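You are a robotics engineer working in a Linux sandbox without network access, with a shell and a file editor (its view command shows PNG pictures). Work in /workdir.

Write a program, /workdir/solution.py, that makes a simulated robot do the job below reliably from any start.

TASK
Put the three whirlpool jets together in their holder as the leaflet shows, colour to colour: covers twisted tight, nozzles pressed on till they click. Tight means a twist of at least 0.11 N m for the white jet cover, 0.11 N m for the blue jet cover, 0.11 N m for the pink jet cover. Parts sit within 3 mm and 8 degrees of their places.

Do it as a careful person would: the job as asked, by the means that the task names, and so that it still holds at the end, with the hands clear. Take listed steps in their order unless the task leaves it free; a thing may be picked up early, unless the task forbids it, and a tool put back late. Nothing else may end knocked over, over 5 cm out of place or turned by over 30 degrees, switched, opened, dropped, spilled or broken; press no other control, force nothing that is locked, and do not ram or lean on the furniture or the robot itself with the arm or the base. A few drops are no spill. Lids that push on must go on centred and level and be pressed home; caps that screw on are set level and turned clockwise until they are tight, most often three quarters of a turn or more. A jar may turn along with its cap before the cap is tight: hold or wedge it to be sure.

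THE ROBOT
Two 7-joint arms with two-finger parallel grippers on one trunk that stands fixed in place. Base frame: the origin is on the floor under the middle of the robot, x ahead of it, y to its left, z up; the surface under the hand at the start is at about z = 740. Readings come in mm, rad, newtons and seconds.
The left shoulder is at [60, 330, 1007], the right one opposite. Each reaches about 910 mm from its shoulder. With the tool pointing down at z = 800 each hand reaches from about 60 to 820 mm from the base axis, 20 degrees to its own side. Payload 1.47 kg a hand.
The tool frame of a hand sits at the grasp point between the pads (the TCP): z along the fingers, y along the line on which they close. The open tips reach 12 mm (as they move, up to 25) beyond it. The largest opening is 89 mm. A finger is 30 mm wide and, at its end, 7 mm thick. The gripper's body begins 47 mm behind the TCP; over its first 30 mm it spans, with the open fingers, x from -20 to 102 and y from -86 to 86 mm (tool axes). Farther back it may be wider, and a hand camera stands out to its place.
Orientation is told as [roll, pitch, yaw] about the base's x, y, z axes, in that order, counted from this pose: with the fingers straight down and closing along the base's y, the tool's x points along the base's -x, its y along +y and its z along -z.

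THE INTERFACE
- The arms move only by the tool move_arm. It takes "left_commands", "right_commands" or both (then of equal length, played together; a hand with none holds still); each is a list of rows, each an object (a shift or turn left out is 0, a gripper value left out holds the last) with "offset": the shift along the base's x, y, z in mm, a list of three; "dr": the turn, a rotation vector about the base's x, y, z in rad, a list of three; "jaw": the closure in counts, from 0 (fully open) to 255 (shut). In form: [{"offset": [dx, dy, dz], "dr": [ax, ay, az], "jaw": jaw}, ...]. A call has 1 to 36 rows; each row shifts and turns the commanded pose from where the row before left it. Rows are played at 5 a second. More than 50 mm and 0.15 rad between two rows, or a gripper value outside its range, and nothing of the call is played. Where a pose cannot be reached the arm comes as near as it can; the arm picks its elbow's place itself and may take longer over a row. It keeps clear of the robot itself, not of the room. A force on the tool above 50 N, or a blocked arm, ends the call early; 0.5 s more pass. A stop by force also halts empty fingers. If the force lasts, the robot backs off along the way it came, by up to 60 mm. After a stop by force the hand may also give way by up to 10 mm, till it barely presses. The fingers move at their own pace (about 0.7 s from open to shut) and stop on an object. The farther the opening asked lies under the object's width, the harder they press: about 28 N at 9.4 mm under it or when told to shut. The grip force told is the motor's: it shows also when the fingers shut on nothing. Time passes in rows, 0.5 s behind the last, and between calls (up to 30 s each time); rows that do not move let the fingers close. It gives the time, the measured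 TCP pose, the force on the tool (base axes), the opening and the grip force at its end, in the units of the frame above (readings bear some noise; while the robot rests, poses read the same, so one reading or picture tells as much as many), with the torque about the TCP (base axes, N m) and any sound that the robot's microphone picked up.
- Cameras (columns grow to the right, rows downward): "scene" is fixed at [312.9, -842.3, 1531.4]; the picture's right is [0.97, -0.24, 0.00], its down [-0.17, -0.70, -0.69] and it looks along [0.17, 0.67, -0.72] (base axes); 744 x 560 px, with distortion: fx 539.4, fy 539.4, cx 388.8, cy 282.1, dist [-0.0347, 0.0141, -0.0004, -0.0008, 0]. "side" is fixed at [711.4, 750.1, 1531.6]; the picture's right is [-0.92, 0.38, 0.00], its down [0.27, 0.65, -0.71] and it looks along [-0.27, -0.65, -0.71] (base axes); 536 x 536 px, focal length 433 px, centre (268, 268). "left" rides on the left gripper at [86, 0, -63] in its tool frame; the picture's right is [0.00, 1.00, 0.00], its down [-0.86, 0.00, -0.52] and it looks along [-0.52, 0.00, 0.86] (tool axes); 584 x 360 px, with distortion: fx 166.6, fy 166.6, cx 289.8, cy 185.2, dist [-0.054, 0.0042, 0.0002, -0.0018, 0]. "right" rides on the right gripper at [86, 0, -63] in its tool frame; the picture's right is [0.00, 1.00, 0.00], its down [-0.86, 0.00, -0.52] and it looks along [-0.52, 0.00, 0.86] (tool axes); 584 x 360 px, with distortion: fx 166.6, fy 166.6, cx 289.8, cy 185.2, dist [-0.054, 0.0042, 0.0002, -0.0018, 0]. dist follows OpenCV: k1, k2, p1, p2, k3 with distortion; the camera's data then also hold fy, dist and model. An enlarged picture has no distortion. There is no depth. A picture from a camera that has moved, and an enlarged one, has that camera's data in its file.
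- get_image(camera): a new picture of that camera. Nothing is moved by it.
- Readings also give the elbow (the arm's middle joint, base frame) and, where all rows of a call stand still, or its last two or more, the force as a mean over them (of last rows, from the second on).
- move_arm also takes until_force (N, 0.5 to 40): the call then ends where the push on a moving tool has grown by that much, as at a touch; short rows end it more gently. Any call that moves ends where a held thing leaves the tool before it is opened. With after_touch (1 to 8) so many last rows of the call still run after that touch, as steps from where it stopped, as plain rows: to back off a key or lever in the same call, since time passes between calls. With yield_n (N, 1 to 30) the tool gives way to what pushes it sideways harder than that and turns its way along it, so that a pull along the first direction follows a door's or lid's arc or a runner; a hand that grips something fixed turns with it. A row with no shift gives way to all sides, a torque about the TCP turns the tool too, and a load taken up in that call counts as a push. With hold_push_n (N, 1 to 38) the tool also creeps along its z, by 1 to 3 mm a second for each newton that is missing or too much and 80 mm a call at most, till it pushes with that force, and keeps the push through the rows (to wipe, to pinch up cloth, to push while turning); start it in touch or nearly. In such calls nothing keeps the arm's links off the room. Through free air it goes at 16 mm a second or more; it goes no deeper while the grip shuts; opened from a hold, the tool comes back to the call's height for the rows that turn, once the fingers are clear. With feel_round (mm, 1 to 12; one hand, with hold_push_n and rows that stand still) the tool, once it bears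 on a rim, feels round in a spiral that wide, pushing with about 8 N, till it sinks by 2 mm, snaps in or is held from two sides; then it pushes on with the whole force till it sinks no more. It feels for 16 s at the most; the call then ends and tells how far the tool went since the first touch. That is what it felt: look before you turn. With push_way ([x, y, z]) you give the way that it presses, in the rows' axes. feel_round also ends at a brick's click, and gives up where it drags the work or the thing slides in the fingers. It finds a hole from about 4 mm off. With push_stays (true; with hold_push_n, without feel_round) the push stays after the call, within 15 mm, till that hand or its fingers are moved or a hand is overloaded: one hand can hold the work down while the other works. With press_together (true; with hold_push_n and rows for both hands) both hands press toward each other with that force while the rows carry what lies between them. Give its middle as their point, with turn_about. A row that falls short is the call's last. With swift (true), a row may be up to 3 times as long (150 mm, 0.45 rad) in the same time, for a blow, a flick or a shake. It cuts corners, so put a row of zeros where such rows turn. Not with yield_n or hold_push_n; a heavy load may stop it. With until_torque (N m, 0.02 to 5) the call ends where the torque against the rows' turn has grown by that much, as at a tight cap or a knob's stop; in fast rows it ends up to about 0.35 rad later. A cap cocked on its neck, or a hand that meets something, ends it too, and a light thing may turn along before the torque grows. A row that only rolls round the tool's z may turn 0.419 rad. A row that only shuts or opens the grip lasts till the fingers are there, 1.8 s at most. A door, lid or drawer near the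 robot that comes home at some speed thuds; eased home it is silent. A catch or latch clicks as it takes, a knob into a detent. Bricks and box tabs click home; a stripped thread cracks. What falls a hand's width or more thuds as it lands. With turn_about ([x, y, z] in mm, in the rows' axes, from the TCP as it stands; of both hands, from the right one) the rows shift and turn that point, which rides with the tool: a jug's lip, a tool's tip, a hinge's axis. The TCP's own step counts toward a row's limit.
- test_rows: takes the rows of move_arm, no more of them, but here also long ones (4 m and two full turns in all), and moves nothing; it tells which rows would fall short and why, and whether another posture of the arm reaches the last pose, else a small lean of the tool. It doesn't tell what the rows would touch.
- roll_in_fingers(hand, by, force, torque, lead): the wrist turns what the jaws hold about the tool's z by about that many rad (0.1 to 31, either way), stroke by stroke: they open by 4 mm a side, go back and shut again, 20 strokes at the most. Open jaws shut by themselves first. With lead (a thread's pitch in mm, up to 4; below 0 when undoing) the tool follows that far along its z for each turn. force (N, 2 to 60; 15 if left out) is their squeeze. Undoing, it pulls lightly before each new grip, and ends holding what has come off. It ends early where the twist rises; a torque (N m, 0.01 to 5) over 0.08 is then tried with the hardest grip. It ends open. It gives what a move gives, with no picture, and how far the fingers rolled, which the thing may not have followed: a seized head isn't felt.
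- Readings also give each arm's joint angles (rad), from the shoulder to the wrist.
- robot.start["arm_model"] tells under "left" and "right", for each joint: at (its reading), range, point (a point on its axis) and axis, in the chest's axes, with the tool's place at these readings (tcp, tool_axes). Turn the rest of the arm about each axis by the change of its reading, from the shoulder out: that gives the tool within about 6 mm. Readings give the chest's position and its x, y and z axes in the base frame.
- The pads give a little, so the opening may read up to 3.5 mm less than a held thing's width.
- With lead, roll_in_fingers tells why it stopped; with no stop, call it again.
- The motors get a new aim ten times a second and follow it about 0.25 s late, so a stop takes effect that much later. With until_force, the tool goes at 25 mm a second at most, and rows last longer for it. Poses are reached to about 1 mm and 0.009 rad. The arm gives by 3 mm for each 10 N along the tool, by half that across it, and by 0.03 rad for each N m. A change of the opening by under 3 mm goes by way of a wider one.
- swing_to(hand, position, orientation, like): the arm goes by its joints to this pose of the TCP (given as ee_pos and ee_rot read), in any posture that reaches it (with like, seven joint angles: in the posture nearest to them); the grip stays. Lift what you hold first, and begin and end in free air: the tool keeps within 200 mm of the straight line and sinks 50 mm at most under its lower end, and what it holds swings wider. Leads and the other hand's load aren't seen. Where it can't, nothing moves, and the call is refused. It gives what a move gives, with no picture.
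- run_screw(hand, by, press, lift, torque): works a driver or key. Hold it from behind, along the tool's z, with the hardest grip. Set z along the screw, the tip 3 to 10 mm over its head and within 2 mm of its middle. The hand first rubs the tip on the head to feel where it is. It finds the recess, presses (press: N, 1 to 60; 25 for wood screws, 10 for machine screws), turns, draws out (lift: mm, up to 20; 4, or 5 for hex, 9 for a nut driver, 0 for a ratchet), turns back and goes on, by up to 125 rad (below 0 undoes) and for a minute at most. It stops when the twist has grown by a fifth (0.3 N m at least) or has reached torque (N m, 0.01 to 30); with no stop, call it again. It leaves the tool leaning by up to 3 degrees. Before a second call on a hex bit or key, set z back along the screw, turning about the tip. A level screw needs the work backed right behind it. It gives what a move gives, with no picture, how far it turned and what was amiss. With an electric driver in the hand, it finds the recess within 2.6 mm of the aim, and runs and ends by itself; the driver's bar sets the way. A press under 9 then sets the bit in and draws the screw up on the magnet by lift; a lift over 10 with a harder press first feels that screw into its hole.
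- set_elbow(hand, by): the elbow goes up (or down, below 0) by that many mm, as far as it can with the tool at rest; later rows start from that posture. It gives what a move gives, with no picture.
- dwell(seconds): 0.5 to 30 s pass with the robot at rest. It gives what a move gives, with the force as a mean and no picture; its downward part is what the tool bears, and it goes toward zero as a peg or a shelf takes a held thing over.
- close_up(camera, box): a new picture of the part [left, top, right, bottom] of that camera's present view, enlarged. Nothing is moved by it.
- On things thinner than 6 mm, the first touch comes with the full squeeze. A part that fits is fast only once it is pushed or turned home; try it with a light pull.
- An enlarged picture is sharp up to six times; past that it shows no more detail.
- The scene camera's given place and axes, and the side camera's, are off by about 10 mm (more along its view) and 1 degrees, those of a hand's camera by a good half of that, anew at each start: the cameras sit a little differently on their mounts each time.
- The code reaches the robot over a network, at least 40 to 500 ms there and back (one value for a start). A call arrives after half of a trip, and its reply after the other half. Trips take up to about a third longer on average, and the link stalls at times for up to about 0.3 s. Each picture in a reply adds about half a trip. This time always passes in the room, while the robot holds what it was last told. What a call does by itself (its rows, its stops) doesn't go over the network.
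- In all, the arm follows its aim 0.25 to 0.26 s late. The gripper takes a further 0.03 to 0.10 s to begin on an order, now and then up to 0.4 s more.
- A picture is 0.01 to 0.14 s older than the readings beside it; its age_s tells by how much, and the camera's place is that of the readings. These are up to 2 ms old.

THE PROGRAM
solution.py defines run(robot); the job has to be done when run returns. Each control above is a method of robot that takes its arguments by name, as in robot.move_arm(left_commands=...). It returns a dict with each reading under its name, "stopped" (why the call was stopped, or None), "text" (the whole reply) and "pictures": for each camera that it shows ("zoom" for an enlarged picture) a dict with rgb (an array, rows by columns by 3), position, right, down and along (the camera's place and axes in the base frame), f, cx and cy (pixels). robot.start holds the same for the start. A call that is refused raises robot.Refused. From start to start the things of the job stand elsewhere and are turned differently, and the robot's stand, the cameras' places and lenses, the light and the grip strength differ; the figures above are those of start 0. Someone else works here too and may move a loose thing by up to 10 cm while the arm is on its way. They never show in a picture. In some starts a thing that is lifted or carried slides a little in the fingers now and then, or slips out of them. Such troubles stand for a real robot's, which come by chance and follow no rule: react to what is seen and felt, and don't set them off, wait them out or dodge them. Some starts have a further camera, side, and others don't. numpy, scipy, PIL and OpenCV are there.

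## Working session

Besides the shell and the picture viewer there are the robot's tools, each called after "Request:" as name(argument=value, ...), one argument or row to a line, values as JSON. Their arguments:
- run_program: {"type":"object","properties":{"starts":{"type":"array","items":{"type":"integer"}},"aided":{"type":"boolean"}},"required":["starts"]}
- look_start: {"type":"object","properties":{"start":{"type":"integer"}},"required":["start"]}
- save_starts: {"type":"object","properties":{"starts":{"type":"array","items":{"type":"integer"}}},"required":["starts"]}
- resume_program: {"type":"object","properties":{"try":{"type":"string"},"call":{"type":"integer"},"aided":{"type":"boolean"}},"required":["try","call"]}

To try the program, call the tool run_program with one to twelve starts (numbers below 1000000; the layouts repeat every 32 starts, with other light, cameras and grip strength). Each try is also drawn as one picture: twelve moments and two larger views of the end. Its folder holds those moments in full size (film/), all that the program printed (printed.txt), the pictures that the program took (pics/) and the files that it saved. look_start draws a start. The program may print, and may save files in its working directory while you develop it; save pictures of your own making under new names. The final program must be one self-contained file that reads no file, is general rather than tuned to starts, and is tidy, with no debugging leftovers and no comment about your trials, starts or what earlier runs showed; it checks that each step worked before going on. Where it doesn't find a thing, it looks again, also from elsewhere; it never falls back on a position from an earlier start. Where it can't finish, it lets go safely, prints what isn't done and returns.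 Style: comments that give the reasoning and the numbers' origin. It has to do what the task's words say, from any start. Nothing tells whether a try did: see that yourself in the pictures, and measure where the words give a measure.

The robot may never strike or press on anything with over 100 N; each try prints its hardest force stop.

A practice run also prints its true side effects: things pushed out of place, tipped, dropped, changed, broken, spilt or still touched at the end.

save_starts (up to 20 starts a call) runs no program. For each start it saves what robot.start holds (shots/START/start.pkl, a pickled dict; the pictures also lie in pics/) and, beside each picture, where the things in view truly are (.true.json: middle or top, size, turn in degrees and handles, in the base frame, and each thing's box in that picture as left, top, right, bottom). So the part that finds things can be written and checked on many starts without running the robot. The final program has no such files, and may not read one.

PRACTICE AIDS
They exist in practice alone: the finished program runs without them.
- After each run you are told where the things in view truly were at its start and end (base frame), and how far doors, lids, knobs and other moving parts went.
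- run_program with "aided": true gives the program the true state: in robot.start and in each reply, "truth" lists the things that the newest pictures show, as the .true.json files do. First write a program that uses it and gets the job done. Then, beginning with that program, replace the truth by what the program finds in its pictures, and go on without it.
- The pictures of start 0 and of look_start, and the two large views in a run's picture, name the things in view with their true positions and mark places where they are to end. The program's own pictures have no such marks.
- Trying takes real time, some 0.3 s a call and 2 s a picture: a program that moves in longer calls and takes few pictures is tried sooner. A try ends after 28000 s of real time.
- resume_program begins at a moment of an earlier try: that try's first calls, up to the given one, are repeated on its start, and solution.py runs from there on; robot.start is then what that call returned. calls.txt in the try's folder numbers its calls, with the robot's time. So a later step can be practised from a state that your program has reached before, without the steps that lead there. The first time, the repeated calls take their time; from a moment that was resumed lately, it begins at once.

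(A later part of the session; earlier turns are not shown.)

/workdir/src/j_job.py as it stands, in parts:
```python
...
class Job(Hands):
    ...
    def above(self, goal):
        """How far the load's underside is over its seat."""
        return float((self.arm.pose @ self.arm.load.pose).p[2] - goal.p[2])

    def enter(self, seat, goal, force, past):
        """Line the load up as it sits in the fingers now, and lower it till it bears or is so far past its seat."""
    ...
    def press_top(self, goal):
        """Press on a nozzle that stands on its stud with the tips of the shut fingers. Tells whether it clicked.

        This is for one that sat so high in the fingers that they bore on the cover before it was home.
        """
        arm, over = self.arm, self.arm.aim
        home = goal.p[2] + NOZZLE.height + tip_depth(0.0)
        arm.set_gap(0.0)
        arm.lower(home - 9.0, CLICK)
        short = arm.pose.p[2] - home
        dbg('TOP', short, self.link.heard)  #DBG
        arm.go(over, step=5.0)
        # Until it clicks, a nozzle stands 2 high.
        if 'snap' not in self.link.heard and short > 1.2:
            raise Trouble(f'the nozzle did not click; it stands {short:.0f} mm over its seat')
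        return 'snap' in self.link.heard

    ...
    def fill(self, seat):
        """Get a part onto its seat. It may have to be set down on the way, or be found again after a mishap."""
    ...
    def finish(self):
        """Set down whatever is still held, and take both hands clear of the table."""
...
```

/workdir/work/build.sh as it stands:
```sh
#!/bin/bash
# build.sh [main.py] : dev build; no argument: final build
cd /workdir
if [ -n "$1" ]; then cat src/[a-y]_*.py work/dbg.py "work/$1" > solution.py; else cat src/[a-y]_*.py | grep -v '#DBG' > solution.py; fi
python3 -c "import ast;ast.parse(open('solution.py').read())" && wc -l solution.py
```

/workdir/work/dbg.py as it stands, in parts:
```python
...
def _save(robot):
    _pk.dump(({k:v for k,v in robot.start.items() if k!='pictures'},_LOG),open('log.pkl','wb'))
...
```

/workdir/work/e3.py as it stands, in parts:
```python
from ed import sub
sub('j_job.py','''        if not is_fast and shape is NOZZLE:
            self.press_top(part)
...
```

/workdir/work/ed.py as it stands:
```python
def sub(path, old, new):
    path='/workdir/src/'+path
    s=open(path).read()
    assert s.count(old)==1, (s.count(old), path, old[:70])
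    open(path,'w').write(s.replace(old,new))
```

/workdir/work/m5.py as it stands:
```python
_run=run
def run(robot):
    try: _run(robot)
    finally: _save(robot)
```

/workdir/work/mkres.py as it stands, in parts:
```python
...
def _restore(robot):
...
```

```bash
cd /workdir; grep -n "TOP\|TWIST\|LOOSENED\|TROUBLE\|=====\|SLID\|SUNK" runs/038_start132/debug.txt | cut -c1-200; grep -n "TOP" -B8 runs/038_start132/debug.txt | head -12 | cut -c1-330
```

```text
1:===== cover 2 0 0
26:SLID 0.013 0.001
32:SUNK [0.21, 0.2, 2.6] None
40:SLID 5.234 0.003
43:TWIST stopped in row 25 (right hand): the torque grew by the amount asked; the commanded pose is now the measured one 3.16 -0.014
47:===== cover 0 0 30
71:SLID 0.324 0.002
75:SUNK [0.21, 0.28, 2.6] None
76:TROUBLE test trouble
80:LOOSENED 0.4
113:SLID 0.013 0.002
120:SUNK [0.52, 0.65, 2.4] None
123:TWIST stopped in row 26 (right hand): the torque grew by the amount asked; the commanded pose is now the measured one 3.181 -0.294
127:===== cover 1 0 82
151:SLID 0.02 0.003
156:SUNK [-0.21, 0.57, 2.7] None
161:TROUBLE test trouble
165:LOOSENED 0.4
198:SLID 0.086 0.004
204:SUNK [0.16, -0.12, 1.73] None
207:TWIST stopped in row 26 (right hand): the torque grew by the amount asked; the commanded pose is now the measured one 3.173 -0.669
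211:===== nozzle 2 1 138
256:SLID -0.172 0.004
263:SUNK [0.33, -0.23, 4.5] None
271:===== nozzle 2 -1 182
298:SLID 0.113 0.006
303:SUNK [-0.08, 0.07, 5.02] None
312:===== nozzle 0 1 213
335:SLID -0.389 0.002
339:SUNK [1.02, 0.03, -0.1] snap
344:TOP 0.862 
350:===== nozzle 0 -1 239
398:SLID -0.188 0.003
403:SUNK [-0.05, -0.23, -0.17] snap
408:TOP 0.662 
336-  #230 t928 r n10  p[550.6, -88.5, 817.7] r[0.0, 0.0, -1.575] F[0.8, 0.2, 0.6] M0.0 gap 18.6/28 j7 -1.02 
337-LINED [0.02, -0.57, 10.6]
338-  #231 t932 r n15 {'until_force': 15.0} p[551.6, -87.9, 807.0] r[0.0, 0.0, -1.575] F[-0.9, -1.0, 2.2] M0.02 gap 18.6/28 j7 -1.01 heard: snap | stopped in row 15 (right hand): the force on the tool changed by as much as was asked; the commanded pose now lies on the row's line, as far along as the tool got
339-SUNK [1.02, 0.03, -0.1] snap
340-  #232 t933 r n1  p[551.6, -87.9, 806.8] r[0.0, 0.0, -1.575] F[-0.12, -0.18, 0.01] M0.0 gap 28.8/0 j7 -1.01 
341-  #233 t934 r n6  p[552.4, -87.9, 838.4] r[0.002, 0.0, -1.576] F[0.4, -0.2, -0.3] M-0.01 gap 28.8/0 j7 -1.03 
342-  #234 t936 r n1  p[552.0, -87.2, 838.4] r[0.0, 0.0, -1.576] F[-0.07, 0.01, -0.11] M-0.02 gap 0.0/22 j7 -1.02 
343-  #235 t940 r n19 {'until_force': 15.0} p[552.1, -87.0, 822.2] r[0.0, 0.0, -1.576] F[-0.4, -0.8, 0.6] M-0.03 gap 0.0/23 j7 -1.02 stopped in row 18 (right hand): the force on the tool changed by as much as was asked; the commanded pose now lies on the row's line, as far along as the tool got
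344:TOP 0.862 
--
400-  #276 t1021 r n3  p[549.5, -163.7, 817.6] r[-0.002, -0.005, 1.573] F[-0.9, 0.3, 0.0] M-0.01 gap 18.7/28 j7 1.61 
401-LINED [-0.44, -0.04, 10.31]
```

```bash
cd /workdir; sed -n '262,270p;302,311p' runs/038_start132/debug.txt | cut -c1-250
```

```text
  #175 t834 l n15 {'until_force': 3.0} p[551.4, 163.2, 813.9] r[0.002, -0.002, -1.569] F[-0.8, -1.1, 0.8] M0.02 gap 18.5/28 j7 1.62 stopped in row 7 (left hand): the force on the tool changed by as much as was asked; the commanded pose now lies on th
SUNK [0.33, -0.23, 4.5] None
  #176 t835 l n1  p[551.9, 164.6, 815.2] r[0.002, -0.002, -1.569] F[0.11, -0.57, 0.12] M0.0 gap 25.7/0 j7 1.62 
  #177 t836 l n4  p[552.1, 164.3, 811.6] r[0.002, -0.002, -1.569] F[-0.4, 0.3, -0.5] M0.0 gap 25.7/0 j7 1.62 
  #178 t837 l n1  p[551.8, 164.2, 811.7] r[0.0, -0.002, -1.569] F[-0.59, 0.21, 0.33] M-0.04 gap 18.4/28 j7 1.62 
  #179 t839 l n7 {'until_force': 15.0} p[551.8, 164.3, 807.0] r[0.0, -0.004, -1.569] F[-5.0, 1.5, 6.6] M-0.04 gap 18.4/28 j7 1.61 heard: snap
  #180 t840 l n1  p[551.6, 164.2, 807.0] r[0.0, -0.002, -1.569] F[-0.12, -0.05, 0.16] M0.0 gap 28.8/0 j7 1.61 
  #181 t842 l n6  p[551.5, 164.3, 835.1] r[0.0, -0.002, -1.569] F[0.0, 0.0, -0.4] M0.0 gap 28.8/0 j7 1.65 
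  #182 t844 l n4  p[551.5, 164.2, 850.6] r[0.002, -0.002, -1.569] F[0.1, 1.2, -1.5] M-0.01 gap 88.4/0 j7 1.67 
  #205 t888 r n15 {'until_force': 3.0} p[549.7, 85.7, 812.6] r[-0.007, -0.007, 1.569] F[0.3, 0.2, 0.8] M0.01 gap 18.8/28 j7 1.94 stopped in row 7 (right hand): the force on the tool changed by as much as was asked; the commanded pose now lies on the 
SUNK [-0.08, 0.07, 5.02] None
  #206 t889 r n1  p[550.1, 84.7, 812.3] r[-0.007, -0.007, 1.569] F[-0.08, -0.03, 0.24] M0.0 gap 25.9/0 j7 1.94 
  #207 t890 r n4  p[550.0, 84.4, 809.7] r[-0.007, -0.007, 1.569] F[-0.6, 0.0, 0.1] M-0.01 gap 25.9/0 j7 1.94 
  #208 t892 r n1  p[550.0, 84.4, 809.7] r[-0.007, -0.007, 1.569] F[0.0, -0.12, -0.04] M-0.01 gap 18.8/28 j7 1.94 
  #209 t894 r n7 {'until_force': 15.0} p[550.7, 84.9, 807.4] r[-0.011, -0.011, 1.569] F[-2.4, -1.3, 9.0] M-0.01 gap 18.8/28 j7 1.94 
  #210 t895 r n3 {'until_force': 10.0} p[550.9, 85.1, 805.3] r[-0.007, -0.009, 1.571] F[-3.1, -3.0, 9.3] M0.06 gap 18.8/28 j7 1.94 heard: snap
  #211 t896 r n1  p[550.8, 85.1, 805.4] r[-0.005, -0.005, 1.569] F[0.25, -0.02, -0.01] M0.0 gap 28.9/0 j7 1.94 
  #212 t898 r n6  p[549.3, 85.0, 830.8] r[-0.005, -0.005, 1.569] F[-0.1, -0.4, 0.1] M-0.01 gap 28.9/0 j7 1.96 
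  #213 t899 r n4  p[549.5, 85.1, 845.2] r[-0.005, -0.005, 1.569] F[0.5, -1.1, -0.5] M-0.01 gap 88.9/0 j7 1.96 
```

```bash
cd /workdir/work; cat > e4.py <<'EOF'
from ed import sub
sub('j_job.py','''        # Until it clicks, a nozzle stands 2 high.
        if 'snap' not in self.link.heard and short > 1.2:''','''        # Until it clicks, a nozzle stands 2 high. After the stop, the hand gives way by up to 1.
        if 'snap' not in self.link.heard and short > 1.8:''')
EOF
python3 e4.py
cat > m20.py <<'EOF'
# nozzles: left unclicked on their studs
def run(robot):
    job,rb=_restore(robot)
    def press(self,seat,goal):
        self.enter(seat,goal,6.,-2.5); print('stood',round(self.above(goal),1),self.link.heard); return 'snap' in self.link.heard
    Job.press=press
    job.seats=[s for s in job.seats if s.ring!=1]
    try:
        while job.seats:
            job.fill(job.seats[0]); job.seats.pop(0)
        job.finish()
    finally: _save(rb)
EOF
cd ..; python3 work/mkres.py 034_start132 368 m20.py
```

```text
2349 solution.py
```

Request:
resume_program(
  try="034_start132",
  call=368,
)

```text
start 132: the program ran to its end; ended at 900 s after 198 calls; force stops 0; side effects: none; picture: runs/039_start132/film.png
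truly, at the start (base frame, mm): white jet housing middle [567.0, 473.0, 756.0], turned 107.0 degrees; ceramic bush middle [668.0, -68.0, 744.0], turned -179.0 degrees; impeller middle [446.0, 62.0, 752.0], turned -67.0 degrees; blue jet housing middle [443.0, 333.0, 756.0], turned 107.0 degrees; ceramic bush middle [443.0, 173.0, 744.0], turned 88.0 degrees; impeller middle [655.0, 57.0, 752.0], turned -155.0 degrees; pink jet housing middle [703.0, 356.0, 756.0], turned 13.0 degrees; ceramic bush middle [782.0, 238.0, 744.0], turned 67.0 degrees; impeller middle [691.0, 220.0, 752.0], turned -167.0 degrees; white jet cover middle [647.0, -392.0, 756.0], turned 78.0 degrees; white nozzle middle [748.0, -279.0, 749.0], turned -176.0 degrees; white nozzle middle [685.0, -131.0, 749.0], turned 16.0 degrees; blue jet cover middle [483.0, -466.0, 756.0], turned 157.0 degrees; blue nozzle middle [714.0, -71.0, 749.0], turned -171.0 degrees; blue nozzle middle [688.0, -241.0, 749.0], turned -82.0 degrees; pink jet cover middle [331.0, -240.0, 756.0], turned -4.0 degrees
truly, at the end (base frame, mm): white jet housing middle [546.0, 125.0, 764.0], turned -90.0 degrees; impeller middle [551.0, 124.0, 772.0], turned -49.0 degrees; blue jet housing middle [546.0, 0.0, 764.0], turned -90.0 degrees; impeller middle [551.0, -125.0, 772.0], turned -135.0 degrees; pink jet housing middle [546.0, -125.0, 764.0], turned -90.0 degrees; impeller middle [551.0, -1.0, 772.0], turned 170.0 degrees; white jet cover middle [551.0, 125.0, 784.0], turned -90.0 degrees; white nozzle middle [551.0, 91.0, 789.0], turned -56.0 degrees; white nozzle middle [551.0, 159.0, 789.0], turned -58.0 degrees; blue jet cover middle [483.0, -466.0, 756.0], turned 157.0 degrees; blue nozzle middle [714.0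, -71.0, 749.0], turned -171.0 degrees; blue nozzle middle [688.0, -241.0, 749.0], turned -82.0 degrees; pink jet cover middle [551.0, -125.0, 784.0], turned -90.0 degrees; pink nozzle middle [551.0, -159.0, 789.0], turned -3.0 degrees; pink nozzle middle [551.0, -91.0, 789.0], turned -129.0 degrees
stood 4.1 
stood 4.5 
stood 4.2 
stood 4.7
```

```bash
cd /workdir; grep -n "TOP\|TWIST\|LOOSENED\|TROUBLE\|=====\|SUNK" runs/039_start132/debug.txt | cut -c1-200
```

```text
1:===== cover 2 0 0
31:SUNK [0.03, 0.83, 2.6] None
34:TWIST stopped in row 25 (right hand): the torque grew by the amount asked; the commanded pose is now the measured one 3.161 -0.095
38:===== cover 0 0 24
68:SUNK [0.49, 0.23, 2.3] None
71:TWIST stopped in row 26 (right hand): the torque grew by the amount asked; the commanded pose is now the measured one 3.175 -0.005
75:===== nozzle 2 1 48
128:SUNK [0.57, -0.17, 4.09] None
133:TOP -1.721 snap
136:===== nozzle 2 -1 92
170:SUNK [0.07, 0.35, 4.5] None
175:TOP 0.362 snap
179:===== nozzle 0 1 124
208:SUNK [0.14, -0.15, 4.2] None
213:TOP 1.462 snap
216:===== nozzle 0 -1 150
267:SUNK [-0.08, -0.05, 4.7] None
272:TOP 0.762 snap
```

```bash
cd /workdir; rm -rf work/src_040; cp -r src work/src_040; bash work/build.sh; python3 work/lint.py; awk 'length>120' solution.py; bash work/build.sh m5.py
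```

```text
2271 solution.py
unused def run
2326 solution.py
```

Request:
run_program(
  starts=[17,22,48,49,50,51,52,53,54,55,56,57],
)

```text
start 17: the program ran to its end; ended at 1198 s after 706 calls; force stops 0; side effects: none; picture: runs/040_start17/film.png
truly, at the start (base frame, mm): white jet housing middle [410.0, 513.0, 756.0], turned 101.0 degrees; ceramic bush middle [372.0, 9.0, 744.0], turned 118.0 degrees; impeller middle [714.0, 177.0, 752.0], turned 115.0 degrees; blue jet housing middle [332.0, 293.0, 756.0], turned 2.0 degrees; ceramic bush middle [533.0, -216.0, 744.0], turned -126.0 degrees; impeller middle [433.0, -22.0, 752.0], turned -85.0 degrees; pink jet housing middle [550.0, 430.0, 756.0], turned 178.0 degrees; ceramic bush middle [658.0, 405.0, 744.0], turned -103.0 degrees; impeller middle [660.0, 325.0, 752.0], turned 8.0 degrees; white jet cover middle [676.0, -278.0, 756.0], turned 72.0 degrees; white nozzle middle [694.0, 90.0, 749.0], turned 41.0 degrees; white nozzle middle [682.0, -123.0, 749.0], turned 88.0 degrees; blue jet cover middle [642.0, -438.0, 756.0], turned 111.0 degrees; blue nozzle middle [688.0, -8.0, 749.0], turned -151.0 degrees; blue nozzle middle [682.0, -70.0, 749.0], turned 132.0 degrees; pink jet cover middle [413.0, -197.0, 756.0], turned -18.0 degrees
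truly, at the end (base frame, mm): white jet housing middle [546.0, 174.0, 764.0], turned -90.0 degrees; ceramic bush middle [551.0, -76.0, 756.0], turned 147.0 degrees; impeller middle [551.0, 50.0, 772.0], turned 95.0 degrees; blue jet housing middle [546.0, 50.0, 764.0], turned -90.0 degrees; ceramic bush middle [551.0, 50.0, 756.0], turned -108.0 degrees; impeller middle [551.0, -76.0, 772.0], turned -21.0 degrees; pink jet housing middle [546.0, -76.0, 764.0], turned -91.0 degrees; ceramic bush middle [550.0, 174.0, 756.0], turned -124.0 degrees; impeller middle [550.0, 174.0, 772.0], turned -12.0 degrees; white jet cover middle [551.0, 174.0, 784.0], turned 90.0 degrees; white nozzle middle [550.0, 208.0, 789.0], turned -77.0 degrees; white nozzle middle [551.0, 140.0, 789.0], turned 179.0 degrees; blue jet cover middle [551.0, 50.0, 784.0], turned 89.0 degrees; blue nozzle middle [550.0, 16.0, 789.0], turned 119.0 degrees; blue nozzle middle [551.0, 84.0, 789.0], turned -76.0 degrees; pink jet cover middle [550.0, -76.0, 784.0], turned 90.0 degrees
310 s: the housing has shifted in the fingers.
718 s: the cover has shifted in the fingers.
All three jets are put together.

start 22: the program ran to its end; ended at 1157 s after 715 calls; force stops 0; side effects: none; picture: runs/040_start22/film.png
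truly, at the start (base frame, mm): white jet housing middle [457.0, 331.0, 756.0], turned -93.0 degrees; ceramic bush middle [645.0, -56.0, 744.0], turned -22.0 degrees; impeller middle [676.0, 456.0, 752.0], turned 76.0 degrees; blue jet housing middle [415.0, -92.0, 756.0], turned 58.0 degrees; ceramic bush middle [563.0, -312.0, 744.0], turned -139.0 degrees; impeller middle [670.0, -214.0, 752.0], turned -158.0 degrees; pink jet housing middle [685.0, 299.0, 756.0], turned 101.0 degrees; ceramic bush middle [425.0, 126.0, 744.0], turned 27.0 degrees; impeller middle [653.0, 181.0, 752.0], turned 74.0 degrees; white jet cover middle [735.0, -401.0, 756.0], turned 152.0 degrees; white nozzle middle [540.0, -462.0, 749.0], turned -114.0 degrees; white nozzle middle [406.0, -206.0, 749.0], turned -17.0 degrees; blue jet cover middle [383.0, -520.0, 756.0], turned 45.0 degrees; blue nozzle middle [449.0, -228.0, 749.0], turned 19.0 degrees; blue nozzle middle [745.0, -132.0, 749.0], turned 91.0 degrees; pink jet cover middle [459.0, -342.0, 756.0], turned 24.0 degrees
truly, at the end (base frame, mm): white jet housing middle [546.0, 75.0, 764.0], turned -89.0 degrees; ceramic bush middle [550.0, -50.0, 756.0], turned -23.0 degrees; impeller middle [550.0, -50.0, 772.0], turned 68.0 degrees; blue jet housing middle [545.0, -51.0, 764.0], turned -90.0 degrees; ceramic bush middle [551.0, -175.0, 756.0], turned -120.0 degrees; impeller middle [551.0, 75.0, 772.0], turned -137.0 degrees; pink jet housing middle [546.0, -175.0, 764.0], turned -90.0 degrees; impeller middle [551.0, -175.0, 772.0], turned 10.0 degrees; white jet cover middle [551.0, 75.0, 784.0], turned 90.0 degrees; white nozzle middle [551.0, 41.0, 789.0], turned 134.0 degrees; white nozzle middle [551.0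, 109.0, 789.0], turned 135.0 degrees; blue jet cover middle [550.0, -51.0, 784.0], turned 90.0 degrees; blue nozzle middle [550.0, -17.0, 789.0], turned -70.0 degrees; blue nozzle middle [550.0, -85.0, 789.0], turned -74.0 degrees; pink jet cover middle [551.0, -175.0, 784.0], turned -90.0 degrees; pink nozzle middle [551.0, -209.0, 789.0], turned 68.0 degrees
528 s: the left hand did not get through: stopped in row 17 (left hand): the held thing left the tool; the commanded pose is now the measured one.
781 s: the right hand did not get through: stopped in row 2 (right hand): the held thing left the tool; the commanded pose is now the measured one.
All three jets are put together.

start 48: the program ran to its end; ended at 1146 s after 697 calls; force stops 0; side effects: none; picture: runs/040_start48/film.png
truly, at the start (base frame, mm): white jet housing middle [353.0, 348.0, 756.0], turned -89.0 degrees; ceramic bush middle [734.0, -258.0, 744.0], turned 143.0 degrees; impeller middle [377.0, -26.0, 752.0], turned -113.0 degrees; blue jet housing middle [533.0, 225.0, 756.0], turned 162.0 degrees; ceramic bush middle [573.0, -346.0, 744.0], turned -135.0 degrees; impeller middle [787.0, 263.0, 752.0], turned 49.0 degrees; pink jet housing middle [726.0, 387.0, 756.0], turned -157.0 degrees; ceramic bush middle [410.0, 119.0, 744.0], turned -35.0 degrees; impeller middle [664.0, 235.0, 752.0], turned 65.0 degrees; white jet cover middle [722.0, -364.0, 756.0], turned -170.0 degrees; white nozzle middle [532.0, -307.0, 749.0], turned 4.0 degrees; white nozzle middle [648.0, -44.0, 749.0], turned -163.0 degrees; blue jet cover middle [437.0, -493.0, 756.0], turned 95.0 degrees; blue nozzle middle [693.0, 15.0, 749.0], turned -164.0 degrees; blue nozzle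 middle [657.0, 107.0, 749.0], turned -64.0 degrees; pink jet cover middle [370.0, -175.0, 756.0], turned 157.0 degrees
truly, at the end (base frame, mm): white jet housing middle [546.0, 75.0, 764.0], turned -90.0 degrees; ceramic bush middle [550.0, -51.0, 756.0], turned 160.0 degrees; impeller middle [551.0, 76.0, 772.0], turned -133.0 degrees; blue jet housing middle [546.0, -51.0, 764.0], turned -92.0 degrees; ceramic bush middle [550.0, -176.0, 756.0], turned -120.0 degrees; impeller middle [550.0, -51.0, 772.0], turned 66.0 degrees; pink jet housing middle [546.0, -176.0, 764.0], turned -91.0 degrees; ceramic bush middle [551.0, 75.0, 756.0], turned -35.0 degrees; impeller middle [550.0, -176.0, 772.0], turned 3.0 degrees; white jet cover middle [551.0, 75.0, 784.0], turned 90.0 degrees; white nozzle middle [551.0, 41.0, 789.0], turned -132.0 degrees; white nozzle middle [550.0, 109.0, 789.0], turned -12.0 degrees; blue jet cover middle [550.0, -51.0, 784.0], turned 89.0 degrees; blue nozzle middle [549.0, -85.0, 789.0], turned -15.0 degrees; blue nozzle middle [551.0, -17.0, 789.0], turned 175.0 degrees; pink jet cover middle [550.0, -176.0, 784.0], turned 91.0 degrees
All three jets are put together.

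start 49: the program ran to its end; ended at 1151 s after 634 calls; force stops 0; side effects: none; picture: runs/040_start49/film.png
truly, at the start (base frame, mm): white jet housing middle [410.0, 513.0, 756.0], turned 101.0 degrees; ceramic bush middle [372.0, 9.0, 744.0], turned 118.0 degrees; impeller middle [714.0, 177.0, 752.0], turned 115.0 degrees; blue jet housing middle [332.0, 293.0, 756.0], turned 2.0 degrees; ceramic bush middle [533.0, -216.0, 744.0], turned -126.0 degrees; impeller middle [433.0, -22.0, 752.0], turned -85.0 degrees; pink jet housing middle [550.0, 430.0, 756.0], turned 178.0 degrees; ceramic bush middle [658.0, 406.0, 744.0], turned -103.0 degrees; impeller middle [660.0, 325.0, 752.0], turned 8.0 degrees; white jet cover middle [676.0, -278.0, 756.0], turned 72.0 degrees; white nozzle middle [694.0, 90.0, 749.0], turned 41.0 degrees; white nozzle middle [682.0, -123.0, 749.0], turned 88.0 degrees; blue jet cover middle [642.0, -438.0, 756.0], turned 111.0 degrees; blue nozzle middle [688.0, -8.0, 749.0], turned -151.0 degrees; blue nozzle middle [682.0, -70.0, 749.0], turned 132.0 degrees; pink jet cover middle [413.0, -197.0, 756.0], turned -18.0 degrees
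truly, at the end (base frame, mm): white jet housing middle [546.0, 174.0, 764.0], turned -91.0 degrees; ceramic bush middle [550.0, -75.0, 756.0], turned 152.0 degrees; impeller middle [551.0, 50.0, 772.0], turned 96.0 degrees; blue jet housing middle [546.0, 50.0, 764.0], turned -90.0 degrees; ceramic bush middle [551.0, 49.0, 756.0], turned -128.0 degrees; impeller middle [550.0, -75.0, 772.0], turned -43.0 degrees; pink jet housing middle [546.0, -75.0, 764.0], turned -90.0 degrees; ceramic bush middle [550.0, 174.0, 756.0], turned -126.0 degrees; impeller middle [550.0, 174.0, 772.0], turned -12.0 degrees; white jet cover middle [550.0, 174.0, 784.0], turned 89.0 degrees; white nozzle middle [551.0, 208.0, 789.0], turned -78.0 degrees; white nozzle middle [549.0, 140.0, 789.0], turned -166.0 degrees; blue jet cover middle [551.0, 50.0, 784.0], turned 90.0 degrees; blue nozzle middle [551.0, 16.0, 789.0], turned 119.0 degrees; blue nozzle middle [551.0, 84.0, 789.0], turned -77.0 degrees; pink jet cover middle [551.0, -75.0, 784.0], turned 90.0 degrees
All three jets are put together.

start 50: the program ran to its end; ended at 1061 s after 685 calls; force stops 0; side effects: none; picture: runs/040_start50/film.png
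truly, at the start (base frame, mm): white jet housing middle [548.0, 442.0, 756.0], turned 84.0 degrees; ceramic bush middle [702.0, -17.0, 744.0], turned 109.0 degrees; impeller middle [432.0, 174.0, 752.0], turned -13.0 degrees; blue jet housing middle [550.0, 295.0, 756.0], turned -110.0 degrees; ceramic bush middle [664.0, -45.0, 744.0], turned 90.0 degrees; impeller middle [698.0, 48.0, 752.0], turned 58.0 degrees; pink jet housing middle [664.0, 413.0, 756.0], turned -90.0 degrees; ceramic bush middle [798.0, 297.0, 744.0], turned -84.0 degrees; impeller middle [724.0, 194.0, 752.0], turned 89.0 degrees; white jet cover middle [582.0, -292.0, 756.0], turned 122.0 degrees; white nozzle middle [446.0, 110.0, 749.0], turned -85.0 degrees; white nozzle middle [687.0, -206.0, 749.0], turned -76.0 degrees; blue jet cover middle [597.0, -463.0, 756.0], turned -9.0 degrees; blue nozzle middle [732.0, -213.0, 749.0], turned 164.0 degrees; blue nozzle middle [715.0, -72.0, 749.0], turned -60.0 degrees; pink jet cover middle [403.0, -227.0, 756.0], turned 117.0 degrees
truly, at the end (base frame, mm): white jet housing middle [546.0, 125.0, 764.0], turned -90.0 degrees; ceramic bush middle [551.0, -126.0, 756.0], turned 110.0 degrees; impeller middle [551.0, 124.0, 772.0], turned -14.0 degrees; blue jet housing middle [546.0, 0.0, 764.0], turned -90.0 degrees; ceramic bush middle [551.0, 124.0, 756.0], turned 31.0 degrees; impeller middle [551.0, 0.0, 772.0], turned 38.0 degrees; pink jet housing middle [546.0, -125.0, 764.0], turned -89.0 degrees; ceramic bush middle [551.0, 0.0, 756.0], turned -86.0 degrees; impeller middle [551.0, -126.0, 772.0], turned 128.0 degrees; white jet cover middle [551.0, 125.0, 784.0], turned -90.0 degrees; white nozzle middle [551.0, 159.0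, 789.0], turned 168.0 degrees; white nozzle middle [551.0, 91.0, 789.0], turned 45.0 degrees; blue jet cover middle [551.0, 0.0, 784.0], turned 91.0 degrees; blue nozzle middle [550.0, 34.0, 789.0], turned -45.0 degrees; blue nozzle middle [551.0, -34.0, 789.0], turned -150.0 degrees; pink jet cover middle [550.0, -125.0, 784.0], turned 91.0 degrees
556 s: the cover is not seen where it was.
All three jets are put together.

start 51: the program ran to its end; ended at 1082 s after 704 calls; force stops 0; side effects: none; picture: runs/040_start51/film.png
truly, at the start (base frame, mm): white jet housing middle [342.0, 436.0, 756.0], turned 114.0 degrees; ceramic bush middle [341.0, 7.0, 744.0], turned 70.0 degrees; impeller middle [409.0, -6.0, 752.0], turned 104.0 degrees; blue jet housing middle [367.0, 213.0, 756.0], turned -131.0 degrees; ceramic bush middle [687.0, 14.0, 744.0], turned -51.0 degrees; impeller middle [727.0, 193.0, 752.0], turned 113.0 degrees; pink jet housing middle [556.0, 371.0, 756.0], turned -148.0 degrees; ceramic bush middle [751.0, -60.0, 744.0], turned 85.0 degrees; impeller middle [671.0, -96.0, 752.0], turned 3.0 degrees; white jet cover middle [642.0, -279.0, 756.0], turned -26.0 degrees; white nozzle middle [764.0, -326.0, 749.0], turned 67.0 degrees; white nozzle middle [691.0, -166.0, 749.0], turned 17.0 degrees; blue jet cover middle [427.0, -423.0, 756.0], turned 2.0 degrees; blue nozzle middle [661.0, 244.0, 749.0], turned -78.0 degrees; blue nozzle middle [521.0, -283.0, 749.0], turned -59.0 degrees; pink jet cover middle [425.0, -273.0, 756.0], turned 161.0 degrees
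truly, at the end (base frame, mm): white jet housing middle [546.0, 124.0, 764.0], turned -90.0 degrees; ceramic bush middle [550.0, 125.0, 756.0], turned 110.0 degrees; impeller middle [550.0, 125.0, 772.0], turned 126.0 degrees; blue jet housing middle [546.0, -1.0, 764.0], turned -90.0 degrees; ceramic bush middle [550.0, -126.0, 756.0], turned -67.0 degrees; impeller middle [550.0, -1.0, 772.0], turned 95.0 degrees; pink jet housing middle [546.0, -126.0, 764.0], turned -90.0 degrees; ceramic bush middle [551.0, -1.0, 756.0], turned 135.0 degrees; impeller middle [551.0, -126.0, 772.0], turned 4.0 degrees; white jet cover middle [551.0, 124.0, 784.0], turned 90.0 degrees; white nozzle middle [551.0, 90.0, 789.0], turned -158.0 degrees; white nozzle middle [551.0, 158.0, 789.0], turned -44.0 degrees; blue jet cover middle [551.0, -1.0, 784.0], turned 91.0 degrees; blue nozzle middle [551.0, -35.0, 789.0], turned -17.0 degrees; blue nozzle middle [550.0, 33.0, 789.0], turned 106.0 degrees; pink jet cover middle [550.0, -126.0, 784.0], turned 90.0 degrees
385 s: the fingers closed to 0 mm, which is not the bush.
All three jets are put together.

start 52: the program ran to its end; ended at 1112 s after 661 calls; force stops 0; side effects: none; picture: runs/040_start52/film.png
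truly, at the start (base frame, mm): white jet housing middle [350.0, 507.0, 756.0], turned 92.0 degrees; ceramic bush middle [419.0, 126.0, 744.0], turned -70.0 degrees; impeller middle [654.0, 281.0, 752.0], turned 172.0 degrees; blue jet housing middle [345.0, 261.0, 756.0], turned 102.0 degrees; ceramic bush middle [649.0, -46.0, 744.0], turned 169.0 degrees; impeller middle [696.0, 102.0, 752.0], turned -86.0 degrees; pink jet housing middle [641.0, 404.0, 756.0], turned 143.0 degrees; ceramic bush middle [667.0, 166.0, 744.0], turned 126.0 degrees; impeller middle [427.0, 389.0, 752.0], turned -2.0 degrees; white jet cover middle [711.0, -192.0, 756.0], turned 21.0 degrees; white nozzle middle [621.0, -471.0, 749.0], turned -21.0 degrees; white nozzle middle [731.0, -3.0, 749.0], turned 87.0 degrees; blue jet cover middle [489.0, -447.0, 756.0], turned 2.0 degrees; blue nozzle middle [369.0, -74.0, 749.0], turned -161.0 degrees; blue nozzle middle [691.0, -96.0, 749.0], turned 99.0 degrees; pink jet cover middle [404.0, -200.0, 756.0], turned 100.0 degrees
truly, at the end (base frame, mm): white jet housing middle [546.0, 174.0, 764.0], turned -90.0 degrees; impeller middle [551.0, 174.0, 772.0], turned 152.0 degrees; blue jet housing middle [546.0, 50.0, 764.0], turned -90.0 degrees; ceramic bush middle [550.0, 51.0, 756.0], turned 170.0 degrees; impeller middle [550.0, 51.0, 772.0], turned -106.0 degrees; pink jet housing middle [546.0, -75.0, 764.0], turned -89.0 degrees; ceramic bush middle [551.0, 174.0, 756.0], turned 120.0 degrees; white jet cover middle [551.0, 174.0, 784.0], turned 90.0 degrees; white nozzle middle [550.0, 208.0, 789.0], turned -65.0 degrees; white nozzle middle [551.0, 140.0, 789.0], turned -107.0 degrees; blue jet cover middle [550.0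, 50.0, 784.0], turned -91.0 degrees; blue nozzle middle [551.0, 84.0, 789.0], turned -11.0 degrees; blue nozzle middle [550.0, 16.0, 789.0], turned -49.0 degrees; pink jet cover middle [551.0, -75.0, 784.0], turned -89.0 degrees; pink nozzle middle [550.0, -41.0, 789.0], turned -139.0 degrees; pink nozzle middle [551.0, -109.0, 789.0], turned -49.0 degrees
All three jets are put together.

start 53: the program ran to its end; ended at 1148 s after 716 calls; force stops 0; side effects: none; picture: runs/040_start53/film.png
truly, at the start (base frame, mm): white jet housing middle [538.0, 411.0, 756.0], turned -127.0 degrees; ceramic bush middle [770.0, 194.0, 744.0], turned 48.0 degrees; impeller middle [727.0, 57.0, 752.0], turned 163.0 degrees; blue jet housing middle [304.0, 175.0, 756.0], turned -53.0 degrees; ceramic bush middle [665.0, 19.0, 744.0], turned 124.0 degrees; impeller middle [383.0, 10.0, 752.0], turned -137.0 degrees; pink jet housing middle [705.0, 454.0, 756.0], turned 12.0 degrees; ceramic bush middle [740.0, 136.0, 744.0], turned 64.0 degrees; impeller middle [778.0, 342.0, 752.0], turned 154.0 degrees; white jet cover middle [732.0, -336.0, 756.0], turned 8.0 degrees; white nozzle middle [720.0, -246.0, 749.0], turned -174.0 degrees; white nozzle middle [715.0, -107.0, 749.0], turned 121.0 degrees; blue jet cover middle [366.0, -294.0, 756.0], turned -141.0 degrees; blue nozzle middle [651.0, 118.0, 749.0], turned 28.0 degrees; blue nozzle middle [683.0, -160.0, 749.0], turned -57.0 degrees; pink jet cover middle [517.0, -264.0, 756.0], turned -18.0 degrees
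truly, at the end (base frame, mm): white jet housing middle [546.0, 175.0, 764.0], turned -90.0 degrees; ceramic bush middle [550.0, 49.0, 756.0], turned 27.0 degrees; impeller middle [550.0, -76.0, 772.0], turned -160.0 degrees; blue jet housing middle [546.0, 49.0, 764.0], turned -90.0 degrees; ceramic bush middle [551.0, 175.0, 756.0], turned 142.0 degrees; impeller middle [551.0, 175.0, 772.0], turned -120.0 degrees; pink jet housing middle [546.0, -76.0, 764.0], turned -90.0 degrees; ceramic bush middle [551.0, -76.0, 756.0], turned 64.0 degrees; impeller middle [550.0, 49.0, 772.0], turned 112.0 degrees; white jet cover middle [551.0, 175.0, 784.0], turned 90.0 degrees; white nozzle middle [551.0, 209.0, 789.0], turned 141.0 degrees; white nozzle middle [551.0, 141.0, 789.0], turned -134.0 degrees; blue jet cover middle [550.0, 49.0, 784.0], turned -89.0 degrees; blue nozzle middle [551.0, 15.0, 789.0], turned 88.0 degrees; blue nozzle middle [550.0, 83.0, 789.0], turned 108.0 degrees; pink jet cover middle [550.0, -76.0, 784.0], turned 90.0 degrees
151 s: the housing is not seen where it was.
277 s: the housing has shifted in the fingers.
All three jets are put together.

start 54: the program ran to its end; ended at 1171 s after 711 calls; force stops 0; side effects: none; picture: runs/040_start54/film.png
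truly, at the start (base frame, mm): white jet housing middle [457.0, 331.0, 756.0], turned -93.0 degrees; ceramic bush middle [645.0, -56.0, 744.0], turned -22.0 degrees; impeller middle [677.0, 455.0, 752.0], turned 76.0 degrees; blue jet housing middle [415.0, -92.0, 756.0], turned 58.0 degrees; ceramic bush middle [563.0, -312.0, 744.0], turned -139.0 degrees; impeller middle [670.0, -214.0, 752.0], turned -158.0 degrees; pink jet housing middle [685.0, 299.0, 756.0], turned 101.0 degrees; ceramic bush middle [425.0, 125.0, 744.0], turned 27.0 degrees; impeller middle [653.0, 180.0, 752.0], turned 74.0 degrees; white jet cover middle [735.0, -401.0, 756.0], turned 152.0 degrees; white nozzle middle [540.0, -462.0, 749.0], turned -114.0 degrees; white nozzle middle [406.0, -206.0, 749.0], turned -17.0 degrees; blue jet cover middle [383.0, -520.0, 756.0], turned 45.0 degrees; blue nozzle middle [449.0, -228.0, 749.0], turned 19.0 degrees; blue nozzle middle [745.0, -132.0, 749.0], turned 90.0 degrees; pink jet cover middle [459.0, -342.0, 756.0], turned 24.0 degrees
truly, at the end (base frame, mm): white jet housing middle [546.0, 75.0, 764.0], turned -89.0 degrees; ceramic bush middle [550.0, -50.0, 756.0], turned -27.0 degrees; impeller middle [550.0, -50.0, 772.0], turned 54.0 degrees; blue jet housing middle [546.0, -50.0, 764.0], turned -91.0 degrees; ceramic bush middle [551.0, -175.0, 756.0], turned -121.0 degrees; impeller middle [550.0, 75.0, 772.0], turned -138.0 degrees; pink jet housing middle [546.0, -175.0, 764.0], turned -89.0 degrees; ceramic bush middle [550.0, 75.0, 756.0], turned 5.0 degrees; impeller middle [551.0, -175.0, 772.0], turned 16.0 degrees; white jet cover middle [551.0, 75.0, 784.0], turned 91.0 degrees; white nozzle middle [551.0,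 41.0, 789.0], turned 134.0 degrees; white nozzle middle [550.0, 109.0, 789.0], turned 136.0 degrees; blue jet cover middle [551.0, -50.0, 784.0], turned 89.0 degrees; blue nozzle middle [551.0, -16.0, 789.0], turned -71.0 degrees; blue nozzle middle [550.0, -84.0, 789.0], turned -75.0 degrees; pink jet cover middle [551.0, -175.0, 784.0], turned -89.0 degrees
167 s: the left hand did not get through: stopped in row 7 (left hand): the held thing left the tool; the commanded pose is now the measured one.
279 s: the housing has shifted in the fingers.
782 s: the cover has shifted in the fingers.
All three jets are put together.

start 55: the program ran to its end; ended at 1589 s after 821 calls; force stops 0; side effects: none; picture: runs/040_start55/film.png
truly, at the start (base frame, mm): white jet housing middle [499.0, 486.0, 756.0], turned 99.0 degrees; ceramic bush middle [638.0, 10.0, 744.0], turned -50.0 degrees; impeller middle [384.0, 122.0, 752.0], turned 78.0 degrees; blue jet housing middle [401.0, 295.0, 756.0], turned 11.0 degrees; ceramic bush middle [596.0, -173.0, 744.0], turned -169.0 degrees; impeller middle [689.0, 281.0, 752.0], turned 117.0 degrees; pink jet housing middle [662.0, 396.0, 756.0], turned 119.0 degrees; ceramic bush middle [759.0, 205.0, 744.0], turned -88.0 degrees; impeller middle [806.0, 375.0, 752.0], turned -82.0 degrees; white jet cover middle [643.0, -247.0, 756.0], turned -180.0 degrees; white nozzle middle [655.0, 172.0, 749.0], turned -73.0 degrees; white nozzle middle [683.0, -69.0, 749.0], turned -41.0 degrees; blue jet cover middle [582.0, -438.0, 756.0], turned -6.0 degrees; blue nozzle middle [683.0, -15.0, 749.0], turned -39.0 degrees; blue nozzle middle [721.0, -365.0, 749.0], turned -43.0 degrees; pink jet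 cover middle [459.0, -235.0, 756.0], turned -100.0 degrees
truly, at the end (base frame, mm): white jet housing middle [546.0, 174.0, 764.0], turned -90.0 degrees; ceramic bush middle [551.0, 174.0, 756.0], turned -31.0 degrees; impeller middle [551.0, 174.0, 772.0], turned 104.0 degrees; blue jet housing middle [546.0, 49.0, 764.0], turned -90.0 degrees; ceramic bush middle [551.0, -75.0, 756.0], turned -149.0 degrees; impeller middle [551.0, -75.0, 772.0], turned 98.0 degrees; pink jet housing middle [546.0, -75.0, 764.0], turned -89.0 degrees; ceramic bush middle [551.0, 49.0, 756.0], turned -103.0 degrees; impeller middle [551.0, 49.0, 772.0], turned -124.0 degrees; white jet cover middle [551.0, 174.0, 784.0], turned -89.0 degrees; white nozzle middle [550.0, 208.0, 789.0], turned 123.0 degrees; white nozzle middle [551.0, 140.0, 789.0], turned 49.0 degrees; blue jet cover middle [551.0, 50.0, 784.0], turned -88.0 degrees; blue nozzle middle [552.0, 16.0, 789.0], turned 172.0 degrees; blue nozzle middle [550.0, 84.0, 789.0], turned -87.0 degrees; pink jet cover middle [551.0, -75.0, 784.0], turned 91.0 degrees
243 s: the housing has shifted in the fingers.
331 s: the housing has shifted in the fingers.
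368 s: the left hand did not get through: stopped in row 12 (left hand): the held thing left the tool; the commanded pose is now the measured one.
532 s: the housing has shifted in the fingers.
1276 s: the nozzle is not seen where it was.
All three jets are put together.

start 56: the program ran to its end; ended at 1184 s after 778 calls; force stops 0; side effects: none; picture: runs/040_start56/film.png
truly, at the start (base frame, mm): white jet housing middle [466.0, 525.0, 756.0], turned -35.0 degrees; ceramic bush middle [394.0, 188.0, 744.0], turned 28.0 degrees; impeller middle [307.0, 174.0, 752.0], turned 157.0 degrees; blue jet housing middle [464.0, 374.0, 756.0], turned 5.0 degrees; ceramic bush middle [663.0, -10.0, 744.0], turned 70.0 degrees; impeller middle [622.0, 339.0, 752.0], turned -14.0 degrees; pink jet housing middle [630.0, 491.0, 756.0], turned 158.0 degrees; ceramic bush middle [657.0, 398.0, 744.0], turned -169.0 degrees; impeller middle [825.0, 348.0, 752.0], turned 74.0 degrees; white jet cover middle [764.0, -361.0, 756.0], turned -43.0 degrees; white nozzle middle [351.0, 8.0, 749.0], turned 112.0 degrees; white nozzle middle [682.0, -138.0, 749.0], turned 133.0 degrees; blue jet cover middle [403.0, -380.0, 756.0], turned -5.0 degrees; blue nozzle middle [624.0, -306.0, 749.0], turned -60.0 degrees; blue nozzle middle [742.0, 124.0, 749.0], turned -26.0 degrees; pink jet cover middle [463.0, -229.0, 756.0], turned -47.0 degrees
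truly, at the end (base frame, mm): white jet housing middle [546.0, 174.0, 764.0], turned -90.0 degrees; ceramic bush middle [550.0, 174.0, 756.0], turned 30.0 degrees; impeller middle [550.0, -76.0, 772.0], turned 102.0 degrees; blue jet housing middle [546.0, 49.0, 764.0], turned -90.0 degrees; ceramic bush middle [550.0, 49.0, 756.0], turned 69.0 degrees; impeller middle [550.0, 174.0, 772.0], turned -29.0 degrees; pink jet housing middle [546.0, -76.0, 764.0], turned -90.0 degrees; impeller middle [550.0, 49.0, 772.0], turned 76.0 degrees; white jet cover middle [550.0, 174.0, 784.0], turned 90.0 degrees; white nozzle middle [550.0, 208.0, 789.0], turned 16.0 degrees; white nozzle middle [550.0, 140.0, 789.0], turned -122.0 degrees; blue jet cover middle [550.0, 49.0, 784.0], turned -89.0 degrees; blue nozzle middle [550.0, 83.0, 789.0], turned -104.0 degrees; blue nozzle middle [551.0, 15.0, 789.0], turned 95.0 degrees; pink jet cover middle [550.0, -76.0, 784.0], turned 90.0 degrees; pink nozzle middle [550.0, -110.0, 789.0], turned 24.0 degrees
230 s: the left hand did not get through: stopped in row 9 (left hand): the held thing left the tool; the commanded pose is now the measured one.
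277 s: the housing has shifted in the fingers.
483 s: the impeller is not seen where it was.
665 s: the cover has shifted in the fingers.
All three jets are put together.

start 57: the program ran to its end; ended at 1193 s after 661 calls; force stops 0; side effects: none; picture: runs/040_start57/film.png
truly, at the start (base frame, mm): white jet housing middle [533.0, 422.0, 756.0], turned -109.0 degrees; ceramic bush middle [669.0, 144.0, 744.0], turned -176.0 degrees; impeller middle [704.0, 57.0, 752.0], turned 122.0 degrees; blue jet housing middle [316.0, 194.0, 756.0], turned -84.0 degrees; ceramic bush middle [440.0, 5.0, 744.0], turned 27.0 degrees; impeller middle [378.0, -7.0, 752.0], turned 166.0 degrees; pink jet housing middle [759.0, 340.0, 756.0], turned -5.0 degrees; ceramic bush middle [535.0, 332.0, 744.0], turned 2.0 degrees; impeller middle [748.0, -156.0, 752.0], turned 159.0 degrees; white jet cover middle [733.0, -305.0, 756.0], turned 152.0 degrees; white nozzle middle [552.0, -255.0, 749.0], turned -143.0 degrees; white nozzle middle [644.0, -117.0, 749.0], turned -172.0 degrees; blue jet cover middle [578.0, -380.0, 756.0], turned -128.0 degrees; blue nozzle middle [679.0, 187.0, 749.0], turned -1.0 degrees; blue nozzle middle [678.0, -25.0, 749.0], turned 117.0 degrees; pink jet cover middle [398.0, -199.0, 756.0], turned -90.0 degrees
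truly, at the end (base frame, mm): white jet housing middle [546.0, 125.0, 764.0], turned -91.0 degrees; ceramic bush middle [550.0, 125.0, 756.0], turned -177.0 degrees; impeller middle [551.0, -126.0, 772.0], turned -160.0 degrees; blue jet housing middle [546.0, -1.0, 764.0], turned -90.0 degrees; ceramic bush middle [551.0, -126.0, 756.0], turned 5.0 degrees; impeller middle [551.0, 124.0, 772.0], turned -175.0 degrees; pink jet housing middle [546.0, -126.0, 764.0], turned -90.0 degrees; ceramic bush middle [550.0, -1.0, 756.0], turned -39.0 degrees; impeller middle [550.0, -1.0, 772.0], turned 158.0 degrees; white jet cover middle [551.0, 125.0, 784.0], turned -91.0 degrees; white nozzle middle [550.0, 91.0, 789.0], turned -23.0 degrees; white nozzle middle [551.0, 159.0, 789.0], turned 130.0 degrees; blue jet cover middle [550.0, -1.0, 784.0], turned -90.0 degrees; blue nozzle middle [550.0, -35.0, 789.0], turned 59.0 degrees; blue nozzle middle [550.0, 33.0, 789.0], turned -76.0 degrees; pink jet cover middle [550.0, -126.0, 784.0], turned -90.0 degrees
188 s: the housing is not seen where it was.
All three jets are put together.
```

```bash
cd /workdir; for s in 17 22 48 49 50 51 52 53 54 55 56 57; do f=runs/040_start$s/debug.txt; echo "$s snaps $(grep -c '^  #.*heard: snap' $f) top $(grep -c '^TOP' $f) felt $(grep -c '^FELT' $f) loos $(grep -c '^LOOS' $f) twist $(grep '^TWIST' $f | awk '{print $(NF-1)"/"$NF}' | xargs) heard: $(grep -o 'heard: [a-z ,]*' $f | sort | uniq -c | xargs) untangle $(grep -c UNTANGLE $f)"; done; grep -n "closed to 0" -B14 -A12 runs/040_start51/debug.txt | cut -c1-210
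```

```text
17 snaps 6 top 0 felt 0 loos 1 twist 3.168/-0.192 3.178/1.977 3.175/-0.402 heard: 2 heard: snap 4 heard: snap untangle 0
22 snaps 6 top 0 felt 0 loos 0 twist 3.186/0.102 3.174/-0.0 3.169/-0.985 heard: 1 heard: snap 5 heard: snap untangle 3
48 snaps 6 top 0 felt 0 loos 0 twist 3.173/-0.1 3.161/0.0 3.165/-0.298 heard: 1 heard: snap 5 heard: snap untangle 1
49 snaps 6 top 0 felt 0 loos 0 twist 3.172/-0.389 3.157/-0.195 3.164/-0.297 heard: 2 heard: snap 4 heard: snap untangle 0
50 snaps 6 top 0 felt 0 loos 0 twist 3.165/-0.003 3.169/0.11 3.174/-0.988 heard: 1 heard: snap 5 heard: snap untangle 0
51 snaps 6 top 0 felt 0 loos 0 twist 3.169/-0.101 3.178/-0.499 3.153/-0.284 heard: 4 heard: snap 2 heard: snap untangle 0
52 snaps 6 top 0 felt 0 loos 0 twist 3.168/-0.097 3.164/0.08 3.199/-0.688 heard: 1 heard: snap 5 heard: snap untangle 0
53 snaps 6 top 0 felt 0 loos 0 twist 3.179/-0.098 3.164/0.103 3.15/-0.742 heard: 6 heard: snap untangle 0
54 snaps 6 top 0 felt 0 loos 1 twist 3.164/-0.003 3.177/-0.193 3.172/-0.512 heard: 2 heard: snap 4 heard: snap untangle 1
55 snaps 6 top 0 felt 0 loos 0 twist 3.15/-0.196 3.159/0.098 3.157/-0.596 heard: 4 heard: snap 2 heard: snap untangle 0
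56 snaps 6 top 0 felt 0 loos 1 twist 3.184/0.2 3.174/-0.371 3.159/-0.86 heard: 6 heard: snap untangle 0
57 snaps 6 top 0 felt 0 loos 0 twist 3.176/0.005 3.169/0.0 3.171/-0.095 heard: 2 heard: snap 4 heard: snap untangle 0
432-SEE bush 0.843 moved [0.26, -0.17, 0.0] yaw 0.0 ring 0 None
433-===== bush 1 0 280
434-GRASP right bush [750.96, -60.13, 739.88] yaw/tip 0.0 [0.0, -0.33, 0.0] wound 0.372 stretch 596.3 cost 14.152 gap 30.0 False
435-  #281 t372 l n18  p[337.4, 431.8, 959.6] r[-0.002, 0.001, 0.806] F[-0.64, 0.91, 0.36] M-0.04 gap 88.7/0 j7 -2.39 
436-  #282 t376 r n17  p[752.1, -60.8, 809.6] r[0.002, -0.326, 0.002] F[0.6, 0.16, 0.02] M-0.03 gap 88.9/0 j7 -2.73 
437-  #283 t377 r n0 {'seconds': 0.5} p[752.0, -60.9, 809.3] r[0.002, -0.326, 0.0] F[0.14, 0.08, 0.01] M0.02 gap 88.9/0 j7 -2.73 
438-  #284 pic close_up
439-SEE bush 0.971 moved [0.1, 0.96, 0.0] yaw 0.0 ring None None
440-  #285 t378 r n2  p[753.0, -58.5, 809.7] r[0.002, -0.326, 0.0] F[0.2, -0.5, -0.2] M0.02 gap 29.5/0 j7 -2.73 
441-  #286 t380 r n9 {'until_force': 8.0} p[754.1, -56.3, 775.6] r[0.002, -0.326, 0.0] F[-0.1, 1.0, -0.5] M0.01 gap 29.5/0 j7 -2.71 
442-  #287 t382 r n3  p[751.2, -58.7, 777.9] r[0.0, -0.335, 0.0] F[0.7, 0.3, -0.2] M-0.02 gap 29.5/0 j7 -2.71 
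443-  #288 t384 r n7 {'until_force': 8.0} p[750.9, -58.7, 768.5] r[0.0, -0.335, 0.0] F[1.5, 0.3, 1.1] M-0.01 gap 29.5/0 j7 -2.71 
444-  #289 t385 r n1  p[750.8, -58.7, 768.3] r[0.0, -0.335, 0.0] F[-0.14, 0.27, -0.05] M-0.01 gap 0.0/18 j7 -2.71 
445-HELD [9.69, -0.47, 28.32] gap 0.0
446:TROUBLE the fingers closed to 0 mm, which is not the bush
447-  #290 t386 r n1  p[750.9, -58.7, 768.6] r[0.0, -0.335, 0.0] F[0.03, 0.17, 0.17] M0.0 gap 10.1/0 j7 -2.71 
448-  #291 t388 r n9  p[750.6, -58.4, 814.6] r[0.0, -0.335, 0.0] F[-0.3, -0.1, 0.0] M-0.03 gap 10.1/0 j7 -2.71 
449-  #292 t390 r n6  p[675.0, -88.3, 929.6] r[0.003, 0.0, 0.025] F[-0.73, -0.18, 0.4] M0.02 gap 88.8/0 j7 -2.83 
450-  #293 pic get_image
451-  #294 t391 r n0 {'seconds': 0.5} p[674.9, -88.2, 929.6] r[0.003, 0.0, 0.025] F[-0.1, -0.03, 0.11] M-0.01 gap 88.8/0 j7 -2.83 
452-  #295 pic close_up
453-  ident [792.0, -104.0] 8.0 [('bush', 0.89), ('nozzle', 0.42)]
454-FOUND bush None [793.36, -104.25, 738.56] 0.0 0.0 True
455-  #296 t392 r n0 {'seconds': 0.5} p[675.0, -88.2, 929.7] r[0.003, 0.0, 0.025] F[-0.12, 0.08, -0.1] M0.0 gap 88.8/0 j7 -2.83 
456-  #297 pic close_up
457-  ident [600.0, 252.0] 6.0 [('bush', 0.12), ('nozzle', 0.21)]
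458-GRASP right bush [793.36, -104.25, 738.56] yaw/tip -3.142 [-0.0, -0.65, 0.0] wound 3.444 stretch 562.256 cost 16.622 gap 30.0 False
```

```bash
cd /workdir; ls runs/040_start17/film; python3 -c "
from PIL import Image
im=Image.open('runs/040_start17/film.png'); print(im.size)
import glob
for f in sorted(glob.glob('runs/040_start17/film/*'))[-3:]: print(f,Image.open(f).size)"
```

```text
00_0s.png
01_40s.png
02_86s.png
03_128s.png
04_184s.png
05_292s.png
06_406s.png
07_622s.png
08_733s.png
09_858s.png
10_1057s.png
11_1198s.png
(1280, 1000)
runs/040_start17/film/09_858s.png (640, 400)
runs/040_start17/film/10_1057s.png (640, 400)
runs/040_start17/film/11_1198s.png (640, 400)
```

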